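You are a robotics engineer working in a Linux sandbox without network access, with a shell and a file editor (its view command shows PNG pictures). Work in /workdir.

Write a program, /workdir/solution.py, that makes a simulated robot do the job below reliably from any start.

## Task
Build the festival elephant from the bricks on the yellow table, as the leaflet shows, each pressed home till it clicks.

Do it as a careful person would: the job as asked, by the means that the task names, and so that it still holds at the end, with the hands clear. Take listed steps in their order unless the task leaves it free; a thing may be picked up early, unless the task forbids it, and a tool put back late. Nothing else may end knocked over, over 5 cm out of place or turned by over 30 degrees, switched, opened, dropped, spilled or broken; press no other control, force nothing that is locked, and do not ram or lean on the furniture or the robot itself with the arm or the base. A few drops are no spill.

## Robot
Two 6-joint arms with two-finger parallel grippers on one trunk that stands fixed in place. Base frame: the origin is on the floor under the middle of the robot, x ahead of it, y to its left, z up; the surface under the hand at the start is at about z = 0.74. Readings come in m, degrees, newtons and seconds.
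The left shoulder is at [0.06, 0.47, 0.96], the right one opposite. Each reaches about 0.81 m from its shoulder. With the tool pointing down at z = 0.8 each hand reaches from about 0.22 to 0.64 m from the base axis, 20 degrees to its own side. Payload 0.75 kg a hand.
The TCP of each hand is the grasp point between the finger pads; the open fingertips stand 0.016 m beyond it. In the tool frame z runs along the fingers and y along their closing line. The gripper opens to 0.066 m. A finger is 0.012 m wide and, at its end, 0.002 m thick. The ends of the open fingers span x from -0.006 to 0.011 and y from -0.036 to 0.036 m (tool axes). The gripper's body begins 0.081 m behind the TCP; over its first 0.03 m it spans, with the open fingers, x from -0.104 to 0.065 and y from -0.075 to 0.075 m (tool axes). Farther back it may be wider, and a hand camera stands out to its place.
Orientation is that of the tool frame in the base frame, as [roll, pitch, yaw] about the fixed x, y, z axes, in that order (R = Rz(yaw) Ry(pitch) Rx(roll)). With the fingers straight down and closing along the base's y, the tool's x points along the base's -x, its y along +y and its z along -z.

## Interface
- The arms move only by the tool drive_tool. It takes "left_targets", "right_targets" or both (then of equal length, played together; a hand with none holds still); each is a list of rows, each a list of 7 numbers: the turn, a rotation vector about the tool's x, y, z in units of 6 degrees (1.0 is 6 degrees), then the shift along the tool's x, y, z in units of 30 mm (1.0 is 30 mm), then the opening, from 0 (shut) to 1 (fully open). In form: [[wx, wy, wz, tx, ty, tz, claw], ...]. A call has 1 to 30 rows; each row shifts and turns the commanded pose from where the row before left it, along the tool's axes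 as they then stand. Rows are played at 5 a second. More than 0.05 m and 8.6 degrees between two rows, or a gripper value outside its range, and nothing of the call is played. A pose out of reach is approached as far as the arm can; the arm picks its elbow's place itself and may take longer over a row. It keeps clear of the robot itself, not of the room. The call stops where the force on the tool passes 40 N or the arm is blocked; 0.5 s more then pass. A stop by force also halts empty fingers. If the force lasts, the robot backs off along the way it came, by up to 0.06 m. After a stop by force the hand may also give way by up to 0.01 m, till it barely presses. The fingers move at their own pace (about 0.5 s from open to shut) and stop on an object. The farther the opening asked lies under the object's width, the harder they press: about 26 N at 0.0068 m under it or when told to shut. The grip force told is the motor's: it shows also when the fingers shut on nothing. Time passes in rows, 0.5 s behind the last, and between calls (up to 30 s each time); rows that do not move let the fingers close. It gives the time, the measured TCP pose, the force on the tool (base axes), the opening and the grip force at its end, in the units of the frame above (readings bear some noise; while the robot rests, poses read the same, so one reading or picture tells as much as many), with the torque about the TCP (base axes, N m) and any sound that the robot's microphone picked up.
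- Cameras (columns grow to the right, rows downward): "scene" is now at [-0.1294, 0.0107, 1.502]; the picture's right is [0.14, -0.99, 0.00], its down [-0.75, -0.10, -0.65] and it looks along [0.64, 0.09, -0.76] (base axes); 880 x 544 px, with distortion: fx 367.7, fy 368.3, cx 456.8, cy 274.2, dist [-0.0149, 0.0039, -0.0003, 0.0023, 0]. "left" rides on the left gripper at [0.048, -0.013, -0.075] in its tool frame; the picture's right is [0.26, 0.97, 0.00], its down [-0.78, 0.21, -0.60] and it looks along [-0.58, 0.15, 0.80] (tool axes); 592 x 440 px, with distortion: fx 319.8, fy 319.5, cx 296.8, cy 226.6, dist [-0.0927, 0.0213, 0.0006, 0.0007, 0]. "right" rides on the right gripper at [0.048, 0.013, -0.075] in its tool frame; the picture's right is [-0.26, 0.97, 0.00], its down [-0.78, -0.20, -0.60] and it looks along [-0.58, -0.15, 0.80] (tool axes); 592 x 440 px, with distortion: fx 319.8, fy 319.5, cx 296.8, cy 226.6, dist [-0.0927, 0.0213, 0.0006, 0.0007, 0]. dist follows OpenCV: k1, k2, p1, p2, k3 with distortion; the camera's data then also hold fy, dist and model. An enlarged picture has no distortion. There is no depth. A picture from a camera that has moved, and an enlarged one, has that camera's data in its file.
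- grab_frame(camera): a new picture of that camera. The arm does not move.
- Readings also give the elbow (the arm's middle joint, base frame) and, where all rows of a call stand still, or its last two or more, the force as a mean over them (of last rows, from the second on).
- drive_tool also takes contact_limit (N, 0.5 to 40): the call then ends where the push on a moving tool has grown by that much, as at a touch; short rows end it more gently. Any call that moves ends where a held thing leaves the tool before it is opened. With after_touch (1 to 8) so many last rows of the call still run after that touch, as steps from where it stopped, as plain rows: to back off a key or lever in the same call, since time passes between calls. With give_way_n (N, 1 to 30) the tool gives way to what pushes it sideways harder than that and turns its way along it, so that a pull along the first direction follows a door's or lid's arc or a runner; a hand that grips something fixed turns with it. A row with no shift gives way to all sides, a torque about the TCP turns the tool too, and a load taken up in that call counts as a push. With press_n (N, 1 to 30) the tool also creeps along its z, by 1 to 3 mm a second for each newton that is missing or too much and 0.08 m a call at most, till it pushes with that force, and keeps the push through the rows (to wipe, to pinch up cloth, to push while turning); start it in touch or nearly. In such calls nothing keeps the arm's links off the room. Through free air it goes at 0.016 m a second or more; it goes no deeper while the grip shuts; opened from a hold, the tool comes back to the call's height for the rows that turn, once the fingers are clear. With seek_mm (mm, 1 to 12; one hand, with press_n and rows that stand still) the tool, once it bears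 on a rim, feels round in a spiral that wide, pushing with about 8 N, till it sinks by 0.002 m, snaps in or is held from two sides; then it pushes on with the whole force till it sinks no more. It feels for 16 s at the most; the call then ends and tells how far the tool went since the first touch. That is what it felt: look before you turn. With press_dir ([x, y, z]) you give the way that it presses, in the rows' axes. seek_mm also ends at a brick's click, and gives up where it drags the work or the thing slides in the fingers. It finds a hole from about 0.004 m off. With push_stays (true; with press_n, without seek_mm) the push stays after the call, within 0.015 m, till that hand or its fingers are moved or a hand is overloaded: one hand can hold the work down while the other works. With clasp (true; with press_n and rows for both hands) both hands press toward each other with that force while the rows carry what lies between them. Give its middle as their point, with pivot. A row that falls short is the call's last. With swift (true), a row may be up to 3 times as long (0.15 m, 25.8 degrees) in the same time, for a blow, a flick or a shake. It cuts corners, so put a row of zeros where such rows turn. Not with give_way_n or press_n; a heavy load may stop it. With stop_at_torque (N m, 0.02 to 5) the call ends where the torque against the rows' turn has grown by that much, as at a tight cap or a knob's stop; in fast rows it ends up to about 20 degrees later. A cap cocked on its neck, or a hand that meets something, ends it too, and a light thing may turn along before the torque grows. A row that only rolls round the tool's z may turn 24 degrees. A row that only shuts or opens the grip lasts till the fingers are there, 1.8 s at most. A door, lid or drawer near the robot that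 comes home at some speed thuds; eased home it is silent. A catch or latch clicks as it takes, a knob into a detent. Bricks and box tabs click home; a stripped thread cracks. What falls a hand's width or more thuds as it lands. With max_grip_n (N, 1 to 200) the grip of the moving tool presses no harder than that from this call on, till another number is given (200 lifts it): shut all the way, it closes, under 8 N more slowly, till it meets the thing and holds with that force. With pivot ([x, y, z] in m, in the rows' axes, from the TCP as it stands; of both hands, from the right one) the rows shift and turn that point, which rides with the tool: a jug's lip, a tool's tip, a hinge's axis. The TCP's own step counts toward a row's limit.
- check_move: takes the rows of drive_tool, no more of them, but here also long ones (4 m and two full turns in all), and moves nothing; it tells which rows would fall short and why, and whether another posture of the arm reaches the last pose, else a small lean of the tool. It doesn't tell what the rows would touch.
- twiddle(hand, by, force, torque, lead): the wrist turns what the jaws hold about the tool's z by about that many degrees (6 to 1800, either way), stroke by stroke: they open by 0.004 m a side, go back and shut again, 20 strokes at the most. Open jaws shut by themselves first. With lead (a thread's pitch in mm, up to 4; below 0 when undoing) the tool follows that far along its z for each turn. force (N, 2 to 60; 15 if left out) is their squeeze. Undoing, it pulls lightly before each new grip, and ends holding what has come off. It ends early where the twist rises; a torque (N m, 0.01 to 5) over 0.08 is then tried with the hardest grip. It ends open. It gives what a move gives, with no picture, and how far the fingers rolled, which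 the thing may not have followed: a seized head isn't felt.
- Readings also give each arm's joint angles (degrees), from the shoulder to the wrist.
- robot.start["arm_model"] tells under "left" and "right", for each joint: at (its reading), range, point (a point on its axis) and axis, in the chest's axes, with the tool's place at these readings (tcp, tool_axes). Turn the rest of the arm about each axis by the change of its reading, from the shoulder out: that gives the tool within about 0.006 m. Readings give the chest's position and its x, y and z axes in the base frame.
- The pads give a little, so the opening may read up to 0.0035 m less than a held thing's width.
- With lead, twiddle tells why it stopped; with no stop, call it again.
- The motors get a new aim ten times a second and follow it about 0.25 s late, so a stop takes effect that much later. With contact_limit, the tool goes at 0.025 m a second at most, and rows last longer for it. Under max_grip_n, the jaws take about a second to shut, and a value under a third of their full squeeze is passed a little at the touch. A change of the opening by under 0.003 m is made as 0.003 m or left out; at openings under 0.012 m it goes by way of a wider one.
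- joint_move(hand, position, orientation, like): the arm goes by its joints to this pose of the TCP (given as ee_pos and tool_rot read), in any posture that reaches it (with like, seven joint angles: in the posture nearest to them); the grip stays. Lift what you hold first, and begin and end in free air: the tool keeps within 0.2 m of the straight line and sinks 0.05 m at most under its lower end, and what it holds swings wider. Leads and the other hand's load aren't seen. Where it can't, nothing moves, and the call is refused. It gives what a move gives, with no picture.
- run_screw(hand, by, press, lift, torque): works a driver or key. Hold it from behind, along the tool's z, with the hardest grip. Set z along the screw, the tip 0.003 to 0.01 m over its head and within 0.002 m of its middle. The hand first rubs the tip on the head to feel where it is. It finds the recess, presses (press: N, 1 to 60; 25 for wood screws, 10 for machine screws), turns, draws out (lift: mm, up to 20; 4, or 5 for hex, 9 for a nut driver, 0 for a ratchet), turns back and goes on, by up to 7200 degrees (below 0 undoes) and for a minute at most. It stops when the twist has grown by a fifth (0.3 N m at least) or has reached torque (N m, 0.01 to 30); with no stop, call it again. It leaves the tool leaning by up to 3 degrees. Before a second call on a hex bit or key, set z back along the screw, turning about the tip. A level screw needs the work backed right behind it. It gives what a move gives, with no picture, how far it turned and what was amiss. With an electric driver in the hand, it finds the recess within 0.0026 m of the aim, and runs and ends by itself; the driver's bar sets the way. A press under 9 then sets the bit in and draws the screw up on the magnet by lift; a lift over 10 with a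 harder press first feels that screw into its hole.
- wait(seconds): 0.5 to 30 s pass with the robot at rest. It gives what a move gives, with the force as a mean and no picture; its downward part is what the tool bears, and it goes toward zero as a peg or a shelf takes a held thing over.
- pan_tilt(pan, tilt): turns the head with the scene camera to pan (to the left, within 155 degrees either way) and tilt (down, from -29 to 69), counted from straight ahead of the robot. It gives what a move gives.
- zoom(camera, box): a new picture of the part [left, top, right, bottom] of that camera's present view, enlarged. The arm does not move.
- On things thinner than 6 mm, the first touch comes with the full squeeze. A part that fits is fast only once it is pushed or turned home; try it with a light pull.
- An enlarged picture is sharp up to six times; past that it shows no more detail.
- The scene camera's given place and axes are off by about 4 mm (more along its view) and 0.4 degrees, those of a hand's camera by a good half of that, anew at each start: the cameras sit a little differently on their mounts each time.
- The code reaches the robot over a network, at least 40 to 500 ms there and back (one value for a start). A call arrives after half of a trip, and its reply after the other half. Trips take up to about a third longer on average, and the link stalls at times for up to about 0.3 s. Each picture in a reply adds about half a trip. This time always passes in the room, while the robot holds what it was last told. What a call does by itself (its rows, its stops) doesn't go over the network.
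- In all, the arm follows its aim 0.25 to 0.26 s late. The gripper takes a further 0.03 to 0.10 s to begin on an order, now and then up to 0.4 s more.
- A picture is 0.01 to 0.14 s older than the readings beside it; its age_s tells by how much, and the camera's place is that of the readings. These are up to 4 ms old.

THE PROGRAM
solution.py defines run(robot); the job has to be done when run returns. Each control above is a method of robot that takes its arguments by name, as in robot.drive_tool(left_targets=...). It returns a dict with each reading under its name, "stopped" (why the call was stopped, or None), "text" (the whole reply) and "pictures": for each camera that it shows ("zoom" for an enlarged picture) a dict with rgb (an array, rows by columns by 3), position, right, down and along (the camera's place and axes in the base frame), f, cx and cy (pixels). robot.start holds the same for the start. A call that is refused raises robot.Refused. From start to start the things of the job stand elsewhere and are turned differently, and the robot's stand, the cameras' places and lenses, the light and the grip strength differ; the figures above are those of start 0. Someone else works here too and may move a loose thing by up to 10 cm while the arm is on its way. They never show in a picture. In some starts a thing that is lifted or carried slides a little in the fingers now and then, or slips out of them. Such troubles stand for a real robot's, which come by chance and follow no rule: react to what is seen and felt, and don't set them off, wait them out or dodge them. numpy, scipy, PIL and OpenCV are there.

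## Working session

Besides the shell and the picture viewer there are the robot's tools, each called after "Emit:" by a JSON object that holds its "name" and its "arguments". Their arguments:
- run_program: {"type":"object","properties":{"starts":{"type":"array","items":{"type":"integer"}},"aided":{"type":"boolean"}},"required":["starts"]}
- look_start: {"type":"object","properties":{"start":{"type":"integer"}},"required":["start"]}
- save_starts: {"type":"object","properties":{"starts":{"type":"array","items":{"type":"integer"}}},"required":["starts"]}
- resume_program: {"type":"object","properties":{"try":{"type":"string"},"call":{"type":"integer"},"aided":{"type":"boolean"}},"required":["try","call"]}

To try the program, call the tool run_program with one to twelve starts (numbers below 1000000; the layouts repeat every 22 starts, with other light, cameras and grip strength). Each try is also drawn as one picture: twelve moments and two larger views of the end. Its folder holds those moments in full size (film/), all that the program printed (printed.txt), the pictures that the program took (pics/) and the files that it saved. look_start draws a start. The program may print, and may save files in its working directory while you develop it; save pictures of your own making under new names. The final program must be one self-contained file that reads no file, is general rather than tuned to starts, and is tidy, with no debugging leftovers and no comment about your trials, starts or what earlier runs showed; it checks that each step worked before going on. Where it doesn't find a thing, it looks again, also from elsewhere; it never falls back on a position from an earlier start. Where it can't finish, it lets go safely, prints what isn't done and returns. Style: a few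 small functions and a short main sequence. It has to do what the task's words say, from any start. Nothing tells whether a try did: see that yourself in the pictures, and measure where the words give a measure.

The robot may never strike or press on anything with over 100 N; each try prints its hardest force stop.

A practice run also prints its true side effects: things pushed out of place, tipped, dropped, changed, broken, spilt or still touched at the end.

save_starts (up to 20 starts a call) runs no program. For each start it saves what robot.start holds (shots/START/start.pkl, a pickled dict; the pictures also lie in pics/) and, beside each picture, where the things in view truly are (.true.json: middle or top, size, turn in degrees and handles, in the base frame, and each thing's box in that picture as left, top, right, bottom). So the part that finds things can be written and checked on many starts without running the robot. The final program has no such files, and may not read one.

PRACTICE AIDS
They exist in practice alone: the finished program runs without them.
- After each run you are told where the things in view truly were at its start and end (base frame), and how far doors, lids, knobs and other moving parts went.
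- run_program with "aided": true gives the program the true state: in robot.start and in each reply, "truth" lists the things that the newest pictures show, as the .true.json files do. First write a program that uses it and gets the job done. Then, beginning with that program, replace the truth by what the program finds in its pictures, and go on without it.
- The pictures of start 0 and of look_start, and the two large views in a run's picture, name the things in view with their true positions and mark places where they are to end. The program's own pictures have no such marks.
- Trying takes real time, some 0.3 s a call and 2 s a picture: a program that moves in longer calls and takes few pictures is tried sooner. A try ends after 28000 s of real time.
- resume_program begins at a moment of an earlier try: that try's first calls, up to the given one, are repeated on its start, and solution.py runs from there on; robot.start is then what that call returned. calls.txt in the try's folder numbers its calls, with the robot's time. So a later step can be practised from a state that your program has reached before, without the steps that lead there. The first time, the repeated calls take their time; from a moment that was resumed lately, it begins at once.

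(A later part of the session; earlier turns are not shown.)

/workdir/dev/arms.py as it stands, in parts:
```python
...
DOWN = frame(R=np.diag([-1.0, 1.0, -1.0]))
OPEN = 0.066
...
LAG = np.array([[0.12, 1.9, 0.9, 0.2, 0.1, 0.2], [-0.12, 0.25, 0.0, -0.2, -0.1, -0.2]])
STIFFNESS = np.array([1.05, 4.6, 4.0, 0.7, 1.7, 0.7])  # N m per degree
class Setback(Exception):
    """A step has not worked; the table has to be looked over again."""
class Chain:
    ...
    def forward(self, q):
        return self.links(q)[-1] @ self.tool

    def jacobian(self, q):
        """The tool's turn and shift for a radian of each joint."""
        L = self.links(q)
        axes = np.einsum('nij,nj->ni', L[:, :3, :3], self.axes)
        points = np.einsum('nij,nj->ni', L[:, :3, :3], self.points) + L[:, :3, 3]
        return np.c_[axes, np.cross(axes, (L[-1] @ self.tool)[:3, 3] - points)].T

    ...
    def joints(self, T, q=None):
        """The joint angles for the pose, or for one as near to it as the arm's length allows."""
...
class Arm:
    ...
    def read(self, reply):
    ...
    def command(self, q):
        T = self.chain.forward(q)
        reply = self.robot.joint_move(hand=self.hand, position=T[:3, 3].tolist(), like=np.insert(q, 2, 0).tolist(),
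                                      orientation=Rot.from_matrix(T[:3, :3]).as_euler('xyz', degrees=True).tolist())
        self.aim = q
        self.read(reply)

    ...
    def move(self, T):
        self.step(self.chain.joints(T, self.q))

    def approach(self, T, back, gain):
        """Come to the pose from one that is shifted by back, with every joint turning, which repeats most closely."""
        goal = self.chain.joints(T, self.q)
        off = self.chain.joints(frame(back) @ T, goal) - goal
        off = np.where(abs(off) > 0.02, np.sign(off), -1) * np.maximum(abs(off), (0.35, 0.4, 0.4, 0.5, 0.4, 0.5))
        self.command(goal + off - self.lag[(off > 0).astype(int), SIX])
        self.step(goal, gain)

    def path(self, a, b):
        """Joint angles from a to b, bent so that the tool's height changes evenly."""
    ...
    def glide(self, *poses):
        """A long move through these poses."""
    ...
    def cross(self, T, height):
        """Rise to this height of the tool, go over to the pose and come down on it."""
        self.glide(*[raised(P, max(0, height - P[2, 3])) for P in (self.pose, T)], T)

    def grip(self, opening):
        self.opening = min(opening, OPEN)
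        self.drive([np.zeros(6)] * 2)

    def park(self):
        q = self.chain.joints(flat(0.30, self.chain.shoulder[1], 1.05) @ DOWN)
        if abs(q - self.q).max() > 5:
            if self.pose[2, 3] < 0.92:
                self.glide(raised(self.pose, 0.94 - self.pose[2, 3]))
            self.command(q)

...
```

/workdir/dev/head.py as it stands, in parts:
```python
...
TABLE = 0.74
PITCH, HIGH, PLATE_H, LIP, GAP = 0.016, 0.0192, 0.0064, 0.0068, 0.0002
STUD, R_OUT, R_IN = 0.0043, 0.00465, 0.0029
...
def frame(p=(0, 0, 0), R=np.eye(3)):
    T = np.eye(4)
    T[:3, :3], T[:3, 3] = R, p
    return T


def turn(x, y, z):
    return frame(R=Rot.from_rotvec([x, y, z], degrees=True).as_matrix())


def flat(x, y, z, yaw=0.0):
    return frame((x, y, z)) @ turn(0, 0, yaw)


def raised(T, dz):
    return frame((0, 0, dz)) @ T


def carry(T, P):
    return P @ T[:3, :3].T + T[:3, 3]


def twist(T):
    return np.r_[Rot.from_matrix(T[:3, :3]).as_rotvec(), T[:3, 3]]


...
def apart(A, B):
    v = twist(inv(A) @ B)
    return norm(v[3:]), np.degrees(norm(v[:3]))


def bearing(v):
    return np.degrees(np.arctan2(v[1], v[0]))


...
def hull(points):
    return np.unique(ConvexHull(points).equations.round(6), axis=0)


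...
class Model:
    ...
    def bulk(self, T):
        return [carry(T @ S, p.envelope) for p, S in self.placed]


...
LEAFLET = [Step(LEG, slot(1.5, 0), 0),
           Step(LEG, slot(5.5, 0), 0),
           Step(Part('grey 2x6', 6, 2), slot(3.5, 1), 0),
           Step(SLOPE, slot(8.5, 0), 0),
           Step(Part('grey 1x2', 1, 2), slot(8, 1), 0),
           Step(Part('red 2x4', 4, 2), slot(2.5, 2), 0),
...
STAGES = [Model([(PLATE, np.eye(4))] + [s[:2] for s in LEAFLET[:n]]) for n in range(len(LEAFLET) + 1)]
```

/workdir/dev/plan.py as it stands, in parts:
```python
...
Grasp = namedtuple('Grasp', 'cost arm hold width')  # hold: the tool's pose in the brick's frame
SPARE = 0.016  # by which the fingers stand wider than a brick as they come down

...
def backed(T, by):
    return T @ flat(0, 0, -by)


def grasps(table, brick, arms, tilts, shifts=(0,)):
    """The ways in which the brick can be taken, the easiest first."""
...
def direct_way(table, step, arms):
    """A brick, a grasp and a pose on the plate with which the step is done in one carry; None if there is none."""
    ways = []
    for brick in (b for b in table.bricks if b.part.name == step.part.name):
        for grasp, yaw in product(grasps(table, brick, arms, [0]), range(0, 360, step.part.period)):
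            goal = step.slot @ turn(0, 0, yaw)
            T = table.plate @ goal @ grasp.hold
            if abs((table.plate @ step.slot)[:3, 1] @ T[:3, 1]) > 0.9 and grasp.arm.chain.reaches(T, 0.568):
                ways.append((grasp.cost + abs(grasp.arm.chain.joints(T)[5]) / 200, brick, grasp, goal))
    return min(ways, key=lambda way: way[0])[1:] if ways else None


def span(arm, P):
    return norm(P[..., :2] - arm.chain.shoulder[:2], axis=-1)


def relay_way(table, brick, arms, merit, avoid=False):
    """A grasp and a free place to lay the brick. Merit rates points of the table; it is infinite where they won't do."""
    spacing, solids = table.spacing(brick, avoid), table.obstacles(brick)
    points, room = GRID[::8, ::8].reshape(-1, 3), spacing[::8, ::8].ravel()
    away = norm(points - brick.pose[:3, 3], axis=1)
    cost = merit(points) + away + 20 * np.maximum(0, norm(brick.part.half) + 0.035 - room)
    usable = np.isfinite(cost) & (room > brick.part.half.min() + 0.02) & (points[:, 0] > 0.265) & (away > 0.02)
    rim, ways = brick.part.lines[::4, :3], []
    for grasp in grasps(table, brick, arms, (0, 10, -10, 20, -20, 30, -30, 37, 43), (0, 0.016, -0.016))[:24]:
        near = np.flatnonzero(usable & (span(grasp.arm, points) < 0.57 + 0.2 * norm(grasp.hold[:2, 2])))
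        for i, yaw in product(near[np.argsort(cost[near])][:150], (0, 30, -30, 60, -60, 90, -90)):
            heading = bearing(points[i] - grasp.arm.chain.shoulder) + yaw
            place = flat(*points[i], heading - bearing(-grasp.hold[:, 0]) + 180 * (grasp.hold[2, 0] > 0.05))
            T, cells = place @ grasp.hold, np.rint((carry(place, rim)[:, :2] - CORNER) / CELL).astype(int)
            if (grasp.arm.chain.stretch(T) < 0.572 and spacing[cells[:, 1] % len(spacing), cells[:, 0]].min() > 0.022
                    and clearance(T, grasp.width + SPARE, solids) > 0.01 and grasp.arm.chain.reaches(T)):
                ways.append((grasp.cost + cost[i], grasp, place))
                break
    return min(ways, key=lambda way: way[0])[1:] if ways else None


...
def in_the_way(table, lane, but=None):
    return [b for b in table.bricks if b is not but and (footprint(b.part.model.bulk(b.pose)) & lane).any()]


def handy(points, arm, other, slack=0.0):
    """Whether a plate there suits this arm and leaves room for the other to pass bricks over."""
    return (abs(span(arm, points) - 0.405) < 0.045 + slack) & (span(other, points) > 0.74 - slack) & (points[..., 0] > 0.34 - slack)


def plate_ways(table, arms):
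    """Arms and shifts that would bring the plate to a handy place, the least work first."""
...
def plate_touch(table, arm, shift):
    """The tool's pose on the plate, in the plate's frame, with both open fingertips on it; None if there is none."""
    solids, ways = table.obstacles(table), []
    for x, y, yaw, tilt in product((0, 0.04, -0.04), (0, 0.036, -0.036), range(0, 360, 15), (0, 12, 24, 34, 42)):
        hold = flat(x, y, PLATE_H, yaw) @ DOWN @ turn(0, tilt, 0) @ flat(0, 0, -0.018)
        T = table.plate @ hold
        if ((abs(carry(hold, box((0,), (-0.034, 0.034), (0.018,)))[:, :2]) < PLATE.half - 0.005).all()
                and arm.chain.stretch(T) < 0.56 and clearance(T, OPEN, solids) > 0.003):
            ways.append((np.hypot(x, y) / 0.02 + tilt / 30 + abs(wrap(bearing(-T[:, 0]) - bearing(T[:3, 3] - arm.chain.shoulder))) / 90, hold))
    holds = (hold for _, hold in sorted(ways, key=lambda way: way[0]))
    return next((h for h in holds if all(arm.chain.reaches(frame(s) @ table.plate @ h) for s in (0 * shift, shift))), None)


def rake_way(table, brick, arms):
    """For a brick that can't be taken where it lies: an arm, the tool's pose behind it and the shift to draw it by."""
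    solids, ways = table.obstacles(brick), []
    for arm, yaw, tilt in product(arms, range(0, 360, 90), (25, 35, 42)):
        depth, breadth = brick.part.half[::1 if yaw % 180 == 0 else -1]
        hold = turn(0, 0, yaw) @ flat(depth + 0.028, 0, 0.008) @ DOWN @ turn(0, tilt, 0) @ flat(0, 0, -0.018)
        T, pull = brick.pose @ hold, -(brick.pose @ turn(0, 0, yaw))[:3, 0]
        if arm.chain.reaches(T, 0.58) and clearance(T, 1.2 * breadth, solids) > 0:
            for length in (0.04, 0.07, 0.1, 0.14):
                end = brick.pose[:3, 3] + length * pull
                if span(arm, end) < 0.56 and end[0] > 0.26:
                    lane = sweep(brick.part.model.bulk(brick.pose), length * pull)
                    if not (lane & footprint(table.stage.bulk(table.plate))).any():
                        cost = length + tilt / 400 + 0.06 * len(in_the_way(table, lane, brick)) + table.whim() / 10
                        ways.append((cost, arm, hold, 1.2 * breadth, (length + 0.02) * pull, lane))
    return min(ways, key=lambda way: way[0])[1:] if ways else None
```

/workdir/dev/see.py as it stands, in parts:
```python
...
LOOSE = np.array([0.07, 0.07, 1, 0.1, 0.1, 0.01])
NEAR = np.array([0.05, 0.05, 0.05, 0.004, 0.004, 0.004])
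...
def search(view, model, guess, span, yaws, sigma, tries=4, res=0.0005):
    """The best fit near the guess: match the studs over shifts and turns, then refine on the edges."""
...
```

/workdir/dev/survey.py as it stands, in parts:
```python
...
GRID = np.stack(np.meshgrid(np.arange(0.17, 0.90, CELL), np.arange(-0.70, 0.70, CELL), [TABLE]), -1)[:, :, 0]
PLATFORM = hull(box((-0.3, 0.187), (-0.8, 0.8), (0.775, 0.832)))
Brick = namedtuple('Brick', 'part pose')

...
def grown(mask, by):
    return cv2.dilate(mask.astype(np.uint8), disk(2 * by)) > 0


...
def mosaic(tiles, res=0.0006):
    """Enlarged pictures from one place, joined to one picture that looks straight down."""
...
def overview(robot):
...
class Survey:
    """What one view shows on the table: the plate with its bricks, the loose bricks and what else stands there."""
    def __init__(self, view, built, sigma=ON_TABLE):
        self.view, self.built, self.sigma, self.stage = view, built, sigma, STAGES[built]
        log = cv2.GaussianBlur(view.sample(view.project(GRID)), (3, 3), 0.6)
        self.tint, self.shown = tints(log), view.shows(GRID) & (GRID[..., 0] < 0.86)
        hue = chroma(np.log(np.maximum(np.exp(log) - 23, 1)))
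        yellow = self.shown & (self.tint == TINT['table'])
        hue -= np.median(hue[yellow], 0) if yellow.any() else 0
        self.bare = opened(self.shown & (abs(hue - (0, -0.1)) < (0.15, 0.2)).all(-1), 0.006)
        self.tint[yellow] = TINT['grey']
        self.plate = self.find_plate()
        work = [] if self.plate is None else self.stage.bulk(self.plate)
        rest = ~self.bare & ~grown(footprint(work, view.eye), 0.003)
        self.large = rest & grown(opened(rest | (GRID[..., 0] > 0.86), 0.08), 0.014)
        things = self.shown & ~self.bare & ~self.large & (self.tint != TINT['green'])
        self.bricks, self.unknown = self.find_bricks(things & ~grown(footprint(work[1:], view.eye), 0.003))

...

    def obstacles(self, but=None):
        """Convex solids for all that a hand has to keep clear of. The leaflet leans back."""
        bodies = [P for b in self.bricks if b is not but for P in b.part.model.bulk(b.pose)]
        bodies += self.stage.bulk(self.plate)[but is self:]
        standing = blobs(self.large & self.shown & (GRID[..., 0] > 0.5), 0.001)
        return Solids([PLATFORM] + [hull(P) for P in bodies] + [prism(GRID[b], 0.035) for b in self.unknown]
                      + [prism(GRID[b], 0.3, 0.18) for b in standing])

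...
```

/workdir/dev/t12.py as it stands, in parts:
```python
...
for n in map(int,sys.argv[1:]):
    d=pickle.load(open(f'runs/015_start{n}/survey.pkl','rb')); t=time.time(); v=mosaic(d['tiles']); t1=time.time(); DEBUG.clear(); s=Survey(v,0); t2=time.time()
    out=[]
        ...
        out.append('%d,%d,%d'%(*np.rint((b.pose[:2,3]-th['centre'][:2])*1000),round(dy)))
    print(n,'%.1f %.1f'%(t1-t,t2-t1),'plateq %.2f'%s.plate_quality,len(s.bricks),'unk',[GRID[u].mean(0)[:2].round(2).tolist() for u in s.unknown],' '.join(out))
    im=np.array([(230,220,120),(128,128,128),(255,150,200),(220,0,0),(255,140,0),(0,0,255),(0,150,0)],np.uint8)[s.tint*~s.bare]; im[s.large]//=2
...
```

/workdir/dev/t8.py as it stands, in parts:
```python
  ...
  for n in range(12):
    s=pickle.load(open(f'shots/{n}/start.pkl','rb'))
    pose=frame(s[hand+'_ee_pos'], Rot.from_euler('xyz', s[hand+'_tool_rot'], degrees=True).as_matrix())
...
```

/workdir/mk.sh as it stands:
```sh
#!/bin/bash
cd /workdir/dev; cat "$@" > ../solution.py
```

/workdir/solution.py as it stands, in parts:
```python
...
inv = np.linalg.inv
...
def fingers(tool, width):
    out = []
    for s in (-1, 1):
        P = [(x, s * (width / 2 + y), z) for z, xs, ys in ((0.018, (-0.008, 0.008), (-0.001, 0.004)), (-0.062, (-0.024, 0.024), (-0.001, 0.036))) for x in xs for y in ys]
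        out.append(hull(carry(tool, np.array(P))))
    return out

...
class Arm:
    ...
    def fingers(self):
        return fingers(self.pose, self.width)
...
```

```bash
cd /workdir
python - <<'E'
s=open('dev/plan.py').read()
s=s.replace("(0, 12, 24, 34, 42)","(0, -12, -24, -34, -42)").replace("np.hypot(x, y) / 0.02 + tilt / 30","np.hypot(x, y) / 0.02 - tilt / 30")
s=s.replace("(25, 35, 42)","(-25, -35, -42)").replace("length + tilt / 400","length - tilt / 400").replace("depth + 0.028","depth + 0.03")
s=s.replace("(0, 10, -10, 20, -20, 30, -30, 37, 43)","(0, 10, -10, 20, -20, 30, -30, -37, -43)")
open('dev/plan.py','w').write(s)
s=open('dev/survey.py').read()
s=s.replace("""        self.view, self.built, self.sigma, self.stage = view, built, sigma, STAGES[built]
""","""        self.view, self.built, self.sigma, self.stage, self.doubt = view, built, sigma, STAGES[built], 0
""")
s=s.replace("""    def obstacles(self""","""    def whim(self):
        \"\"\"A random cost, so that after setbacks other ways are tried.\"\"\"
        return RANDOM.uniform(0, 0.4 * self.doubt)

    def obstacles(self""")
s=s.replace("Brick = namedtuple","RANDOM = np.random.default_rng(0)\nBrick = namedtuple")
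open('dev/survey.py','w').write(s)
E
cat > dev/act.py <<'E'


# ---------------------------------------------------------------- handling

HOVER = 0.0068  # of a brick's underside over its seat, just clear of the studs


def sight(arm, model, guess, reach):
    """The pose of a thing near the guess, as the hand's camera sees it."""
    fit = search(arm.look(), model, guess, reach, range(-12, 13, 3), LOOSE, 4 if reach > 0.01 else 1)
    log('sight', model.main.name, round(fit.quality, 2), tw(inv(guess) @ fit.pose))  #DBG
    if fit.quality < 0.52:
        raise Setback(f'the {model.main.name} is not where it was seen')
    return fit.pose


def go_over(table, arm, T):
    """Bring the empty hand to the pose from above."""
    arm.command(arm.chain.joints(raised(T, max(0.02, table.summit(0.06) - T[2, 3]))))
    arm.glide(T)


class Load:
    """A brick that is picked up, and how it sits in the fingers."""

    def __init__(self, table, brick, grasp):
        self.table, self.arm, self.part, self.grasp = table, grasp.arm, brick.part, grasp
        arm, hold, B = grasp.arm, grasp.hold, brick.pose
        go_over(table, arm, backed(B @ hold, 0.07))
        B = sight(arm, self.part.model, B, 0.03)
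        arm.opening = grasp.width + SPARE
        arm.glide(backed(B @ hold, 0.032))
        for _ in range(4):
            B = sight(arm, self.part.model, B, 0.008)
            off = twist(inv(B @ hold) @ arm.pose)[3:]
            log('off', tw(inv(B @ hold) @ arm.pose))  #DBG
            if (abs(off) < (0.0022, 0.0025, 0.0018)).all():
                break
            if abs(off[1]) > 0.004 and off[2] < -0.02:
                arm.move(backed(B @ hold, 0.028))
            arm.move(B @ hold)
        arm.grip(0)
        if abs(arm.width - grasp.width + 0.001) > 0.004:
            raise Setback(f'the fingers missed the {self.part.name}')
        self.held, self.origin = inv(arm.pose) @ B, brick.pose
        self.sag = arm.pose[2, 3] - (brick.pose @ inv(self.held))[2, 3]
        log('gripped', arm.width, 'sag', round(self.sag, 4))  #DBG

    def find(self, view):
        """Measure the brick in the fingers, where it may have slid."""
        if self.arm.width < self.grasp.width - 0.006:
            raise Setback(f'the {self.part.name} slipped out')
        guess = self.arm.pose @ self.held
        fit = search(view, self.part.model, guess, 0.006, (-4, 0, 4), NEAR, 1)
        if fit.quality < 0.6:
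            tips = self.arm.pose @ flat(0, 0, 0.012)
            slid = [tips @ turn(0, a, 0) @ flat(0, 0, z) @ inv(tips) @ guess for a in (-24, -12, 0, 12, 24) for z in (0, 0.005)]
            fit = max([fit] + [search(view, self.part.model, T, 0.01, (-4, 0, 4), 2 * NEAR, 1) for T in slid], key=lambda f: f.quality)
        self.q = fit.quality  #DBG
        if fit.quality < 0.45:
            raise Setback(f'the {self.part.name} cannot be made out in the fingers')
        self.held = inv(self.arm.pose) @ fit.pose
        view.blockers.append(hull(carry(fit.pose, self.part.envelope * 1.06)))

    def carry_over(self, B):
        """Bring the brick to this pose, as low as what lies on the way allows."""
        T = B @ inv(self.held)
        track = np.array([self.arm.chain.forward(q)[:2, 3] for q in self.arm.path(self.arm.q, self.arm.chain.joints(T))])
        passes = norm(track - self.table.plate[:2, 3], axis=1).min() < 0.2
        self.arm.cross(T, (self.table.summit(0.02) if passes else TABLE + 0.044) + (T - B)[2, 3])

    def lay(self, place):
        arm = self.arm
        self.carry_over(raised(place, 0.025))
        self.find(arm.look())
        T = raised(place @ inv(self.held), self.sag)
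        arm.move(raised(T, 0.006))
        arm.move(raised(T, -0.004))
        log('laid', tw(inv(T) @ arm.pose), arm.force)  #DBG
        self.release()

    def release(self):
        self.arm.grip(self.grasp.width + SPARE)
        self.arm.glide(backed(self.arm.pose, 0.04))
        self.arm.grip(OPEN)


class Fitting:
    """Sets a held brick on its seat and presses it home."""

    def __init__(self, load, step, seat):
        self.load, self.arm, self.seat = load, load.arm, seat
        self.stage, self.plate = load.table.stage, load.table.plate
        self.aside = step.away * 0.007

    def tool(self, lift, aside=0.0, shift=(0, 0)):
        return self.plate @ flat(aside + shift[0], shift[1], lift) @ self.seat @ inv(self.load.held)

    def look(self, reach=0.005):
        """Measure the brick and the plate in one picture: how far the brick is off sideways, and how high."""
        view = self.arm.look()
        self.load.find(view)
        wide = reach > 0.01
        fit = search(view, self.stage, self.plate, reach, range(-8, 9, 2) if wide else (-2, 0, 2), LOOSE, 5 if wide else 1)
        if fit.quality < 0.5:
            log('plate', round(fit.quality, 2))  #DBG
            raise Setback('the plate is not where it was seen')
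        self.plate = fit.pose
        corners = self.load.part.studs * (1, 1, 0)
        self.off = carry(inv(self.plate) @ self.arm.pose @ self.load.held, corners) - carry(self.seat, corners)
        log('  q %.2f %.2f' % (self.load.q, fit.quality), tw(inv(self.plate @ self.seat) @ self.arm.pose @ self.load.held), 'H', tw(self.load.grasp.hold @ self.load.held), 'F', self.arm.force, 'clicks', self.arm.clicks)  #DBG
        return norm(self.off[:, :2], axis=1).max(), self.off[:, 2].mean()

    def arrive(self):
        """Come down towards the seat; two looks have to agree on which studs are which."""
        self.load.carry_over(raised(self.plate @ self.seat, 0.07))
        self.look(0.035)
        for lift in (0.04, 0.06, 0.035):
            self.arm.glide(self.tool(lift, self.aside))
            before = self.plate
            self.look(0.025)
            if apart(before @ self.seat, self.plate @ self.seat)[0] < 0.007:
                break
        else:
            raise Setback('the plate cannot be made out for sure')
        self.arm.move(self.tool(0.016, self.aside))
        self.look(0.007)

    def line_up(self, shift):
        """Hover right over the studs; tells whether that was reached."""
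        for k in range(6):
            back = self.plate[:3, 0] * self.aside + (0, 0, 0.008)
            self.arm.approach(self.tool(HOVER, 0, shift), back, 0.9 if k == 0 else 0.6)
            self.look()
            miss = norm(self.off[:, :2] - shift, axis=1).max()
            if miss < 0.0005 + 0.00008 * k and self.off[:, 2].min() > 0.0048 and self.off[:, 2].mean() < 0.0085:
                return True
        return False

    def press(self):
        """Lower the brick; if the studs have entered, push straight down, harder and harder, till it clicks."""
        arm = self.arm
        arm.move(raised(arm.pose, 0.002 - self.off[:, 2].mean()))
        log('lowered')  #DBG
        self.look()  #DBG
        clicks, lead = arm.clicks, -arm.chain.jacobian(arm.q)[5] / STIFFNESS
        rest = np.where([0, 1, 1, 0, 0, 0], arm.q - LAG[1], arm.aim)
        for force in (7, 13, 19, 25, 31, 37):
            arm.command(rest + lead * force)
            log('press', force)  #DBG
            miss, height = self.look()
            if height < 0.0015 and (arm.clicks > clicks or force > 30):
                arm.command(arm.q - LAG.mean(0))
                return True
            if miss > 0.0012 or height > 0.0043 and force > 10:
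                break
        arm.move(raised(arm.pose, 0.01))
        return False

    def run(self):
        self.arrive()
        for k in range(10):
            shift = 0.0005 * (k > 1) * np.array([np.cos(2.4 * k), np.sin(2.4 * k)])
            if apart(self.load.grasp.hold @ self.load.held, np.eye(4))[1] > 12 or self.load.held[2, 3] > 0.031:
                raise Setback(f'the {self.load.part.name} has slid too far in the fingers')
            if self.line_up(shift) and self.press():
                return self.load.release()
        raise Setback(f'the {self.load.part.name} does not go home')


def put_on(table, step, brick, grasp, seat):
    load = Load(table, brick, grasp)
    try:
        Fitting(load, step, seat).run()
    except Setback:
        if load.arm.width > grasp.width - 0.006:
            load.lay(load.origin)
        raise


def slide(table, arm, model, pose, hold, opening, shift, depth):
    """Set the fingertips down on a thing, or behind it, and draw it along the table."""
    go_over(table, arm, backed(pose @ hold, 0.08))
    pose = sight(arm, model, pose, 0.035)
    arm.opening = opening
    arm.glide(raised(pose @ hold, 0.03))
    arm.move(raised(pose @ hold, 0.006))
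    T = raised(pose @ hold, -depth)
    arm.move(T)
    arm.glide(*[frame(shift * t) @ T for t in np.linspace(0, 1, int(norm(shift) / 0.03) + 2)[1:]])
    log('slid', tw(inv(frame(shift) @ T) @ arm.pose), arm.force)  #DBG
    arm.glide(raised(arm.pose, 0.05))
    arm.grip(OPEN)


# ---------------------------------------------------------------- the job

def relay(table, brick, arms, merit, avoid=False):
    way = relay_way(table, brick, arms, merit, avoid)
    if way:
        log('RELAY', brick.part.name, brick.pose[:2, 3], way[0].arm.hand, tw(DOWN @ turn(0, 0, 0) @ inv(flat(0, 0, 0, bearing(-way[0].hold[:, 0])) @ DOWN) @ way[0].hold @ DOWN), way[1][:2, 3])  #DBG
        Load(table, brick, way[0]).lay(way[1])
    return bool(way)


def clear_lane(table, arms, lane, builder, but=None):
    """Take one brick out of the lane; tells whether there was one."""
    blocking = in_the_way(table, lane, but)
    for brick in sorted(blocking, key=lambda b: min(span(arm, b.pose[:3, 3]) for arm in arms)):
        if relay(table, brick, arms, lambda P: 0.3 * (span(builder, P) > 0.53) + 0.3 * (span(builder, P) < 0.25), grown(lane, 0.015)):
            return True
    if blocking:
        raise Setback('a brick in the way cannot be taken')
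    return False


def bring_plate(table, arms):
    for arm, shift, lane in plate_ways(table, arms)[:12]:
        hold = plate_touch(table, arm, shift)
        if hold is not None:
            log('PLATE', arm.hand, table.plate[:2, 3], shift, [b.part.name for b in in_the_way(table, lane)])  #DBG
            if not clear_lane(table, arms, lane, arm):
                slide(table, arm, table.stage, table.plate, hold, OPEN, shift, 0.002)
            return
    raise Setback('the plate cannot be brought within reach')


def bring_brick(table, arms, step, builder):
    """One move that gets the step's brick nearer to being taken by the builder."""
    other = arms[arms[0] is builder]
    wanted = sorted((b for b in table.bricks if b.part is step.part), key=lambda b: span(builder, b.pose[:3, 3]))
    for brick in wanted:
        if relay(table, brick, arms, lambda P: np.where(abs(span(builder, P) - 0.41) < 0.135, 0, np.inf)):
            return
    for brick in wanted:
        way = not grasps(table, brick, arms, TILTS) and rake_way(table, brick, arms)
        if way:
            arm, hold, opening, shift, lane = way
            log('RAKE', brick.part.name, arm.hand, shift)  #DBG
            if not clear_lane(table, arms, lane, builder, brick):
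                slide(table, arm, brick.part.model, brick.pose, hold, opening, shift, 0)
            return

    def crowding(b):
        return min(norm((b.pose - wanted[0].pose)[:2, 3]) - 0.08, max(span(arm, b.pose[:3, 3]) for arm in arms) - 0.62)

    for brick in sorted((b for b in table.bricks if b is not wanted[0]), key=crowding)[:4]:
        if relay(table, brick, arms, lambda P: np.where((norm(P - wanted[0].pose[:3, 3], axis=1) > 0.12) & (
                np.maximum(span(builder, P), span(other, P)) > 0.72), 0.3 * (span(builder, P) > 0.53), np.inf)):
            return
    raise Setback(f'no way is found to take the {step.part.name}')


def look_over(robot, arms, built):
    """Survey the table from the head; for a brick that it doesn't show, look with the hands."""
    for arm in arms:
        arm.park()
    table = Survey(overview(robot), built)
    log('SURVEY', built, 'plate q %.2f' % table.plate_quality, None if table.plate is None else table.plate[:2, 3], len(table.bricks), 'unknown', [GRID[u].mean(0)[:2] for u in table.unknown])  #DBG
    if table.plate is None:
        raise Setback('the plate is not to be seen')
    for arm, (x, y, yaw) in product(arms, ((0.33, 0.08, 0), (0.33, 0.36, 0), (0.5, 0.2, 45), (0.33, 0.55, 0))):
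        if built == len(LEAFLET) or any(b.part is LEAFLET[built].part for b in table.bricks):
            break
        side = np.sign(arm.chain.shoulder[1])
        arm.command(arm.chain.joints(flat(x, side * y, 0.93, side * (95 + yaw)) @ DOWN))
        table.bricks += [b for b in Survey(arm.look(), built, LOOSE).bricks
                         if all(norm((b.pose - known.pose)[:2, 3]) > 0.03 for known in table.bricks)]
        arm.park()
    return table


def advance(table, arms):
    """Do the next thing that is needed; tells whether that put a brick on."""
    step = LEAFLET[table.built]
    if not any(b.part is step.part for b in table.bricks):
        raise Setback(f'the {step.part.name} is not to be seen')
    seat = (table.plate @ step.slot)[:3, 3]
    builder = min(arms, key=lambda arm: span(arm, seat))
    suits = handy(table.plate[:3, 3], builder, arms[arms[0] is builder], 0.04)
    if not (suits or table.built and 0.28 < span(builder, seat) < 0.55 and seat[0] > 0.27):
        bring_plate(table, arms)
    elif way := direct_way(table, step, arms):
        log('PUT', table.built, step.part.name, way[1].arm.hand, way[0].pose[:2, 3], 'cost %.2f' % way[1].cost)  #DBG
        put_on(table, step, *way)
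        return True
    else:
        bring_brick(table, arms, step, builder)
    return False


def recover(arms):
    for arm in arms:
        if arm.pose[2, 3] < 0.95:
            arm.grip(arm.width + 0.012)
            arm.glide(raised(arm.pose, 0.06))
            arm.grip(OPEN)


def run(robot):
    robot = Spy(robot)  #DBG
    arms = [Arm(robot, hand) for hand in ('left', 'right')]
    robot.pan_tilt(pan=0, tilt=52)
    built = setbacks = 0
    for _ in range(80):
        try:
            table = look_over(robot, arms, built)
            table.doubt = setbacks
            if built == len(LEAFLET) or setbacks > 8:
                break
            if advance(table, arms):
                built, setbacks = built + 1, 0
        except (Setback, robot.Refused) as why:
            print(why)
            setbacks += 1
            recover(arms)
    print('built', built)
E
python - <<'E'
s=open('/workdir/dev/plan.py').read()
s=s.replace("SPARE = 0.016","TILTS = (0, 10, -10, 20, -20, 30, -30, -37, -43)\nSPARE = 0.016").replace("grasps(table, brick, arms, (0, 10, -10, 20, -20, 30, -30, -37, -43), ","grasps(table, brick, arms, TILTS, ")
s=s.replace("b.part.name == step.part.name","b.part is step.part")
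open('/workdir/dev/plan.py','w').write(s)
s=open('/workdir/dev/survey.py').read()
s=s.replace("""    def obstacles(self""","""    def summit(self, margin):
        return max(P[:, 2].max() for P in self.stage.bulk(self.plate) + [np.array([[0, 0, TABLE + HIGH + STUD]])]) + margin

    def obstacles(self""")
open('/workdir/dev/survey.py','w').write(s)
E
cat > dev/dbg2.py <<'E'
import pickle, time
np.set_printoptions(precision=3, suppress=True, linewidth=200)
T0=time.time(); CALLS=[0]
def log(*a): print('[%d %ds]'%(CALLS[0],time.time()-T0),*a)
def tw(T):
    v=twist(T); return '(%s | %s)'%(' '.join('%.1f'%x for x in v[3:]*1000),' '.join('%.1f'%x for x in np.degrees(v[:3])))
class Spy:
    def __init__(self,r): self._r=r; self.start=r.start; self.Refused=r.Refused
    def __getattr__(self,n):
        f=getattr(self._r,n)
        def g(**k):
            CALLS[0]+=1; r=f(**k)
            if r.get('heard'): log('HEARD',r['heard'])
            return r
        return g
E
cat > build.sh <<'E'
#!/bin/bash
cd /workdir/dev
if [ "$1" = final ]; then cat head.py see.py survey.py arms.py plan.py act.py | grep -v '#DBG$' > ../solution.py
else cat head.py dbg2.py see.py survey.py arms.py plan.py act.py $1 > ../solution.py; fi
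python -c "import ast;ast.parse(open('/workdir/solution.py').read())"
E
chmod +x build.sh; ./build.sh
cat > dev/t15.py <<'E'
# dry-run of the planner on saved surveys
import sys,pickle,time
exec(open('solution.py').read())
class R: pass
for n in map(int,sys.argv[1:]):
    r=R(); r.start=pickle.load(open(f'shots/{n}/start.pkl','rb')); arms=[Arm(r,h) for h in ('left','right')]
    table=Survey(mosaic(pickle.load(open(f'runs/015_start{n}/survey.pkl','rb'))['tiles']),0)
    t=time.time(); w=plate_ways(table,arms); arm,shift,lane=w[0]; t1=time.time(); h=plate_touch(table,arm,shift); t2=time.time()
    print(n,arm.hand,table.plate[:2,3],shift[:2],[b.part.name for b in in_the_way(table,lane)],None if h is None else round(np.degrees(np.arccos(-h[2,2]))),'%.1f %.1f'%(t1-t,t2-t1))
    for b in table.bricks:
        t=time.time()
        if grasps(table,b,[arm],[0]): continue
        w=relay_way(table,b,arms,lambda P: np.where(abs(span(arm, P) - 0.41) < 0.135, 0, np.inf))
        if w: print('   ',b.part.name,b.pose[:2,3],w[0].arm.hand,'tilt',round(np.degrees(np.arcsin(w[0].hold[2,0]))),'x',w[0].hold[0,3].round(3),'cost %.1f'%w[0].cost,w[1][:2,3],'%.1fs'%(time.time()-t))
        else:
            k=rake_way(table,b,arms); print('   ',b.part.name,b.pose[:2,3],'NO RELAY; grasps',len(grasps(table,b,arms,TILTS)),'rake',k and (k[0].hand,k[3]))
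E
python dev/t15.py 0 1 3 5 6 9
```

```text
0 left [0.516 0.055] [-0.126  0.145] ['blue 2x2'] 24 0.3 0.1
    grey 2x6 [0.632 0.375] left tilt -10 x 0.002 cost 0.3 [0.586 0.372] 0.1s
    red 2x4 [ 0.485 -0.141] right tilt 0 x 0.0 cost 0.2 [0.314 0.036] 0.5s
    pink 2x4 [ 0.376 -0.049] right tilt 0 x 0.0 cost 0.2 [0.33  0.004] 0.5s
    grey 2x4 [ 0.474 -0.069] right tilt 0 x 0.016 cost 0.9 [0.314 0.036] 0.4s
    grey 2x2 [0.629 0.091] left tilt -37 x 0.0 cost 1.0 [0.458 0.228] 0.3s
    grey 2x2 [ 0.593 -0.103] right tilt -37 x -0.007 cost 1.1 [0.41  0.068] 0.2s
    grey slope [0.611 0.16 ] left tilt -37 x -0.007 cost 1.1 [0.57  0.308] 0.3s
1 right [ 0.504 -0.26 ] [-0.034 -0.04 ] [] 0 0.4 0.1
    grey 2x6 [0.407 0.198] left tilt 0 x 0.0 cost 0.2 [0.314 0.004] 0.3s
    pink 2x4 [ 0.635 -0.543] right tilt -10 x 0.002 cost 0.4 [ 0.602 -0.524] 0.5s
    red 2x4 [ 0.644 -0.214] right tilt -30 x 0.006 cost 0.9 [ 0.474 -0.412] 1.0s
    grey slope [ 0.557 -0.105] right tilt -20 x 0.004 cost 0.5 [ 0.394 -0.268] 0.1s
    blue 2x2 [0.479 0.06 ] left tilt -10 x 0.002 cost 0.4 [ 0.346 -0.012] 0.2s
    grey slope [0.422 0.012] right tilt -10 x 0.002 cost 0.3 [ 0.346 -0.012] 0.2s
3 left [0.303 0.007] [0.047 0.213] ['grey 1x2'] 0 0.4 0.1
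    grey 2x4 [ 0.48  -0.127] right tilt -20 x 0.012 cost 1.5 [0.394 0.052] 0.3s
    grey 2x6 [0.578 0.103] NO RELAY; grasps 0 rake ('left', array([-0.104,  0.06 , -0.   ]))
    red 2x4 [ 0.467 -0.283] right tilt 30 x 0.006 cost 0.9 [0.426 0.068] 0.4s
    pink 2x4 [ 0.287 -0.295] right tilt 30 x -0.006 cost 0.8 [0.41  0.068] 0.4s
    grey 2x2 [ 0.559 -0.1  ] right tilt -20 x -0.004 cost 0.5 [0.394 0.068] 0.1s
    grey slope [0.654 0.105] NO RELAY; grasps 0 rake None
    grey 2x2 [ 0.423 -0.132] right tilt -20 x -0.004 cost 0.6 [0.394 0.068] 0.6s
    orange round [0.541 0.009] left tilt -37 x 0.0 cost 1.1 [0.458 0.1  ] 0.3s
5 left [0.357 0.007] [-0.007  0.213] ['grey slope'] 0 0.4 0.1
    grey 2x6 [ 0.533 -0.072] right tilt -30 x -0.006 cost 0.9 [0.314 0.148] 0.3s
    pink 2x4 [ 0.637 -0.104] right tilt -37 x -0.023 cost 1.6 [0.362 0.148] 0.1s
    red 2x4 [ 0.436 -0.206] right tilt 20 x 0.004 cost 0.6 [0.298 0.116] 0.5s
    grey 2x4 [ 0.296 -0.176] right tilt 20 x -0.004 cost 0.6 [0.298 0.116] 0.5s
    blue 2x2 [0.5  0.09] left tilt -10 x 0.0 cost 0.3 [0.474 0.116] 0.4s
    grey 2x2 [0.632 0.23 ] left tilt -20 x 0.0 cost 0.7 [0.57  0.324] 0.7s
    grey 2x2 [ 0.489 -0.281] right tilt 10 x 0.002 cost 0.3 [0.282 0.084] 0.3s
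    orange round [ 0.55  -0.236] right tilt -10 x -0.002 cost 0.3 [0.282 0.084] 0.3s
6 left [0.493 0.071] [-0.083  0.129] ['grey 2x2'] 12 0.4 0.1
    grey 2x6 [0.638 0.289] left tilt -37 x -0.007 cost 1.2 [0.586 0.34 ] 1.0s
    grey 2x4 [ 0.673 -0.242] right tilt -37 x -0.007 cost 1.1 [0.33  0.084] 0.2s
    red 2x4 [ 0.514 -0.217] right tilt 10 x 0.002 cost 0.3 [0.298 0.084] 0.4s
    pink 2x4 [ 0.41  -0.255] right tilt 10 x 0.002 cost 0.3 [0.298 0.084] 0.5s
    grey 2x2 [ 0.505 -0.121] right tilt 0 x 0.0 cost 0.0 [0.282 0.052] 0.3s
    grey slope [ 0.515 -0.045] right tilt -37 x 0.007 cost 1.2 [0.346 0.068] 0.4s
    grey slope [0.681 0.144] NO RELAY; grasps 0 rake None
    orange round [ 0.427 -0.117] right tilt 0 x 0.0 cost 0.1 [0.282 0.052] 0.4s
9 left [0.642 0.199] [-0.152  0.141] ['grey 2x2', 'grey slope'] 24 0.4 0.1
    red 2x4 [ 0.486 -0.216] right tilt 0 x 0.0 cost 0.1 [ 0.314 -0.012] 0.4s
    blue 2x2 [0.677 0.437] left tilt -20 x -0.004 cost 0.6 [0.602 0.436] 0.4s
    grey slope [ 0.572 -0.029] right tilt -37 x 0.007 cost 1.0 [0.33  0.004] 0.1s
    grey 2x2 [ 0.557 -0.224] right tilt 0 x 0.0 cost 0.1 [0.33  0.004] 0.4s
    orange round [ 0.405 -0.052] right tilt 0 x 0.0 cost 0.0 [0.33  0.004] 0.5s
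```

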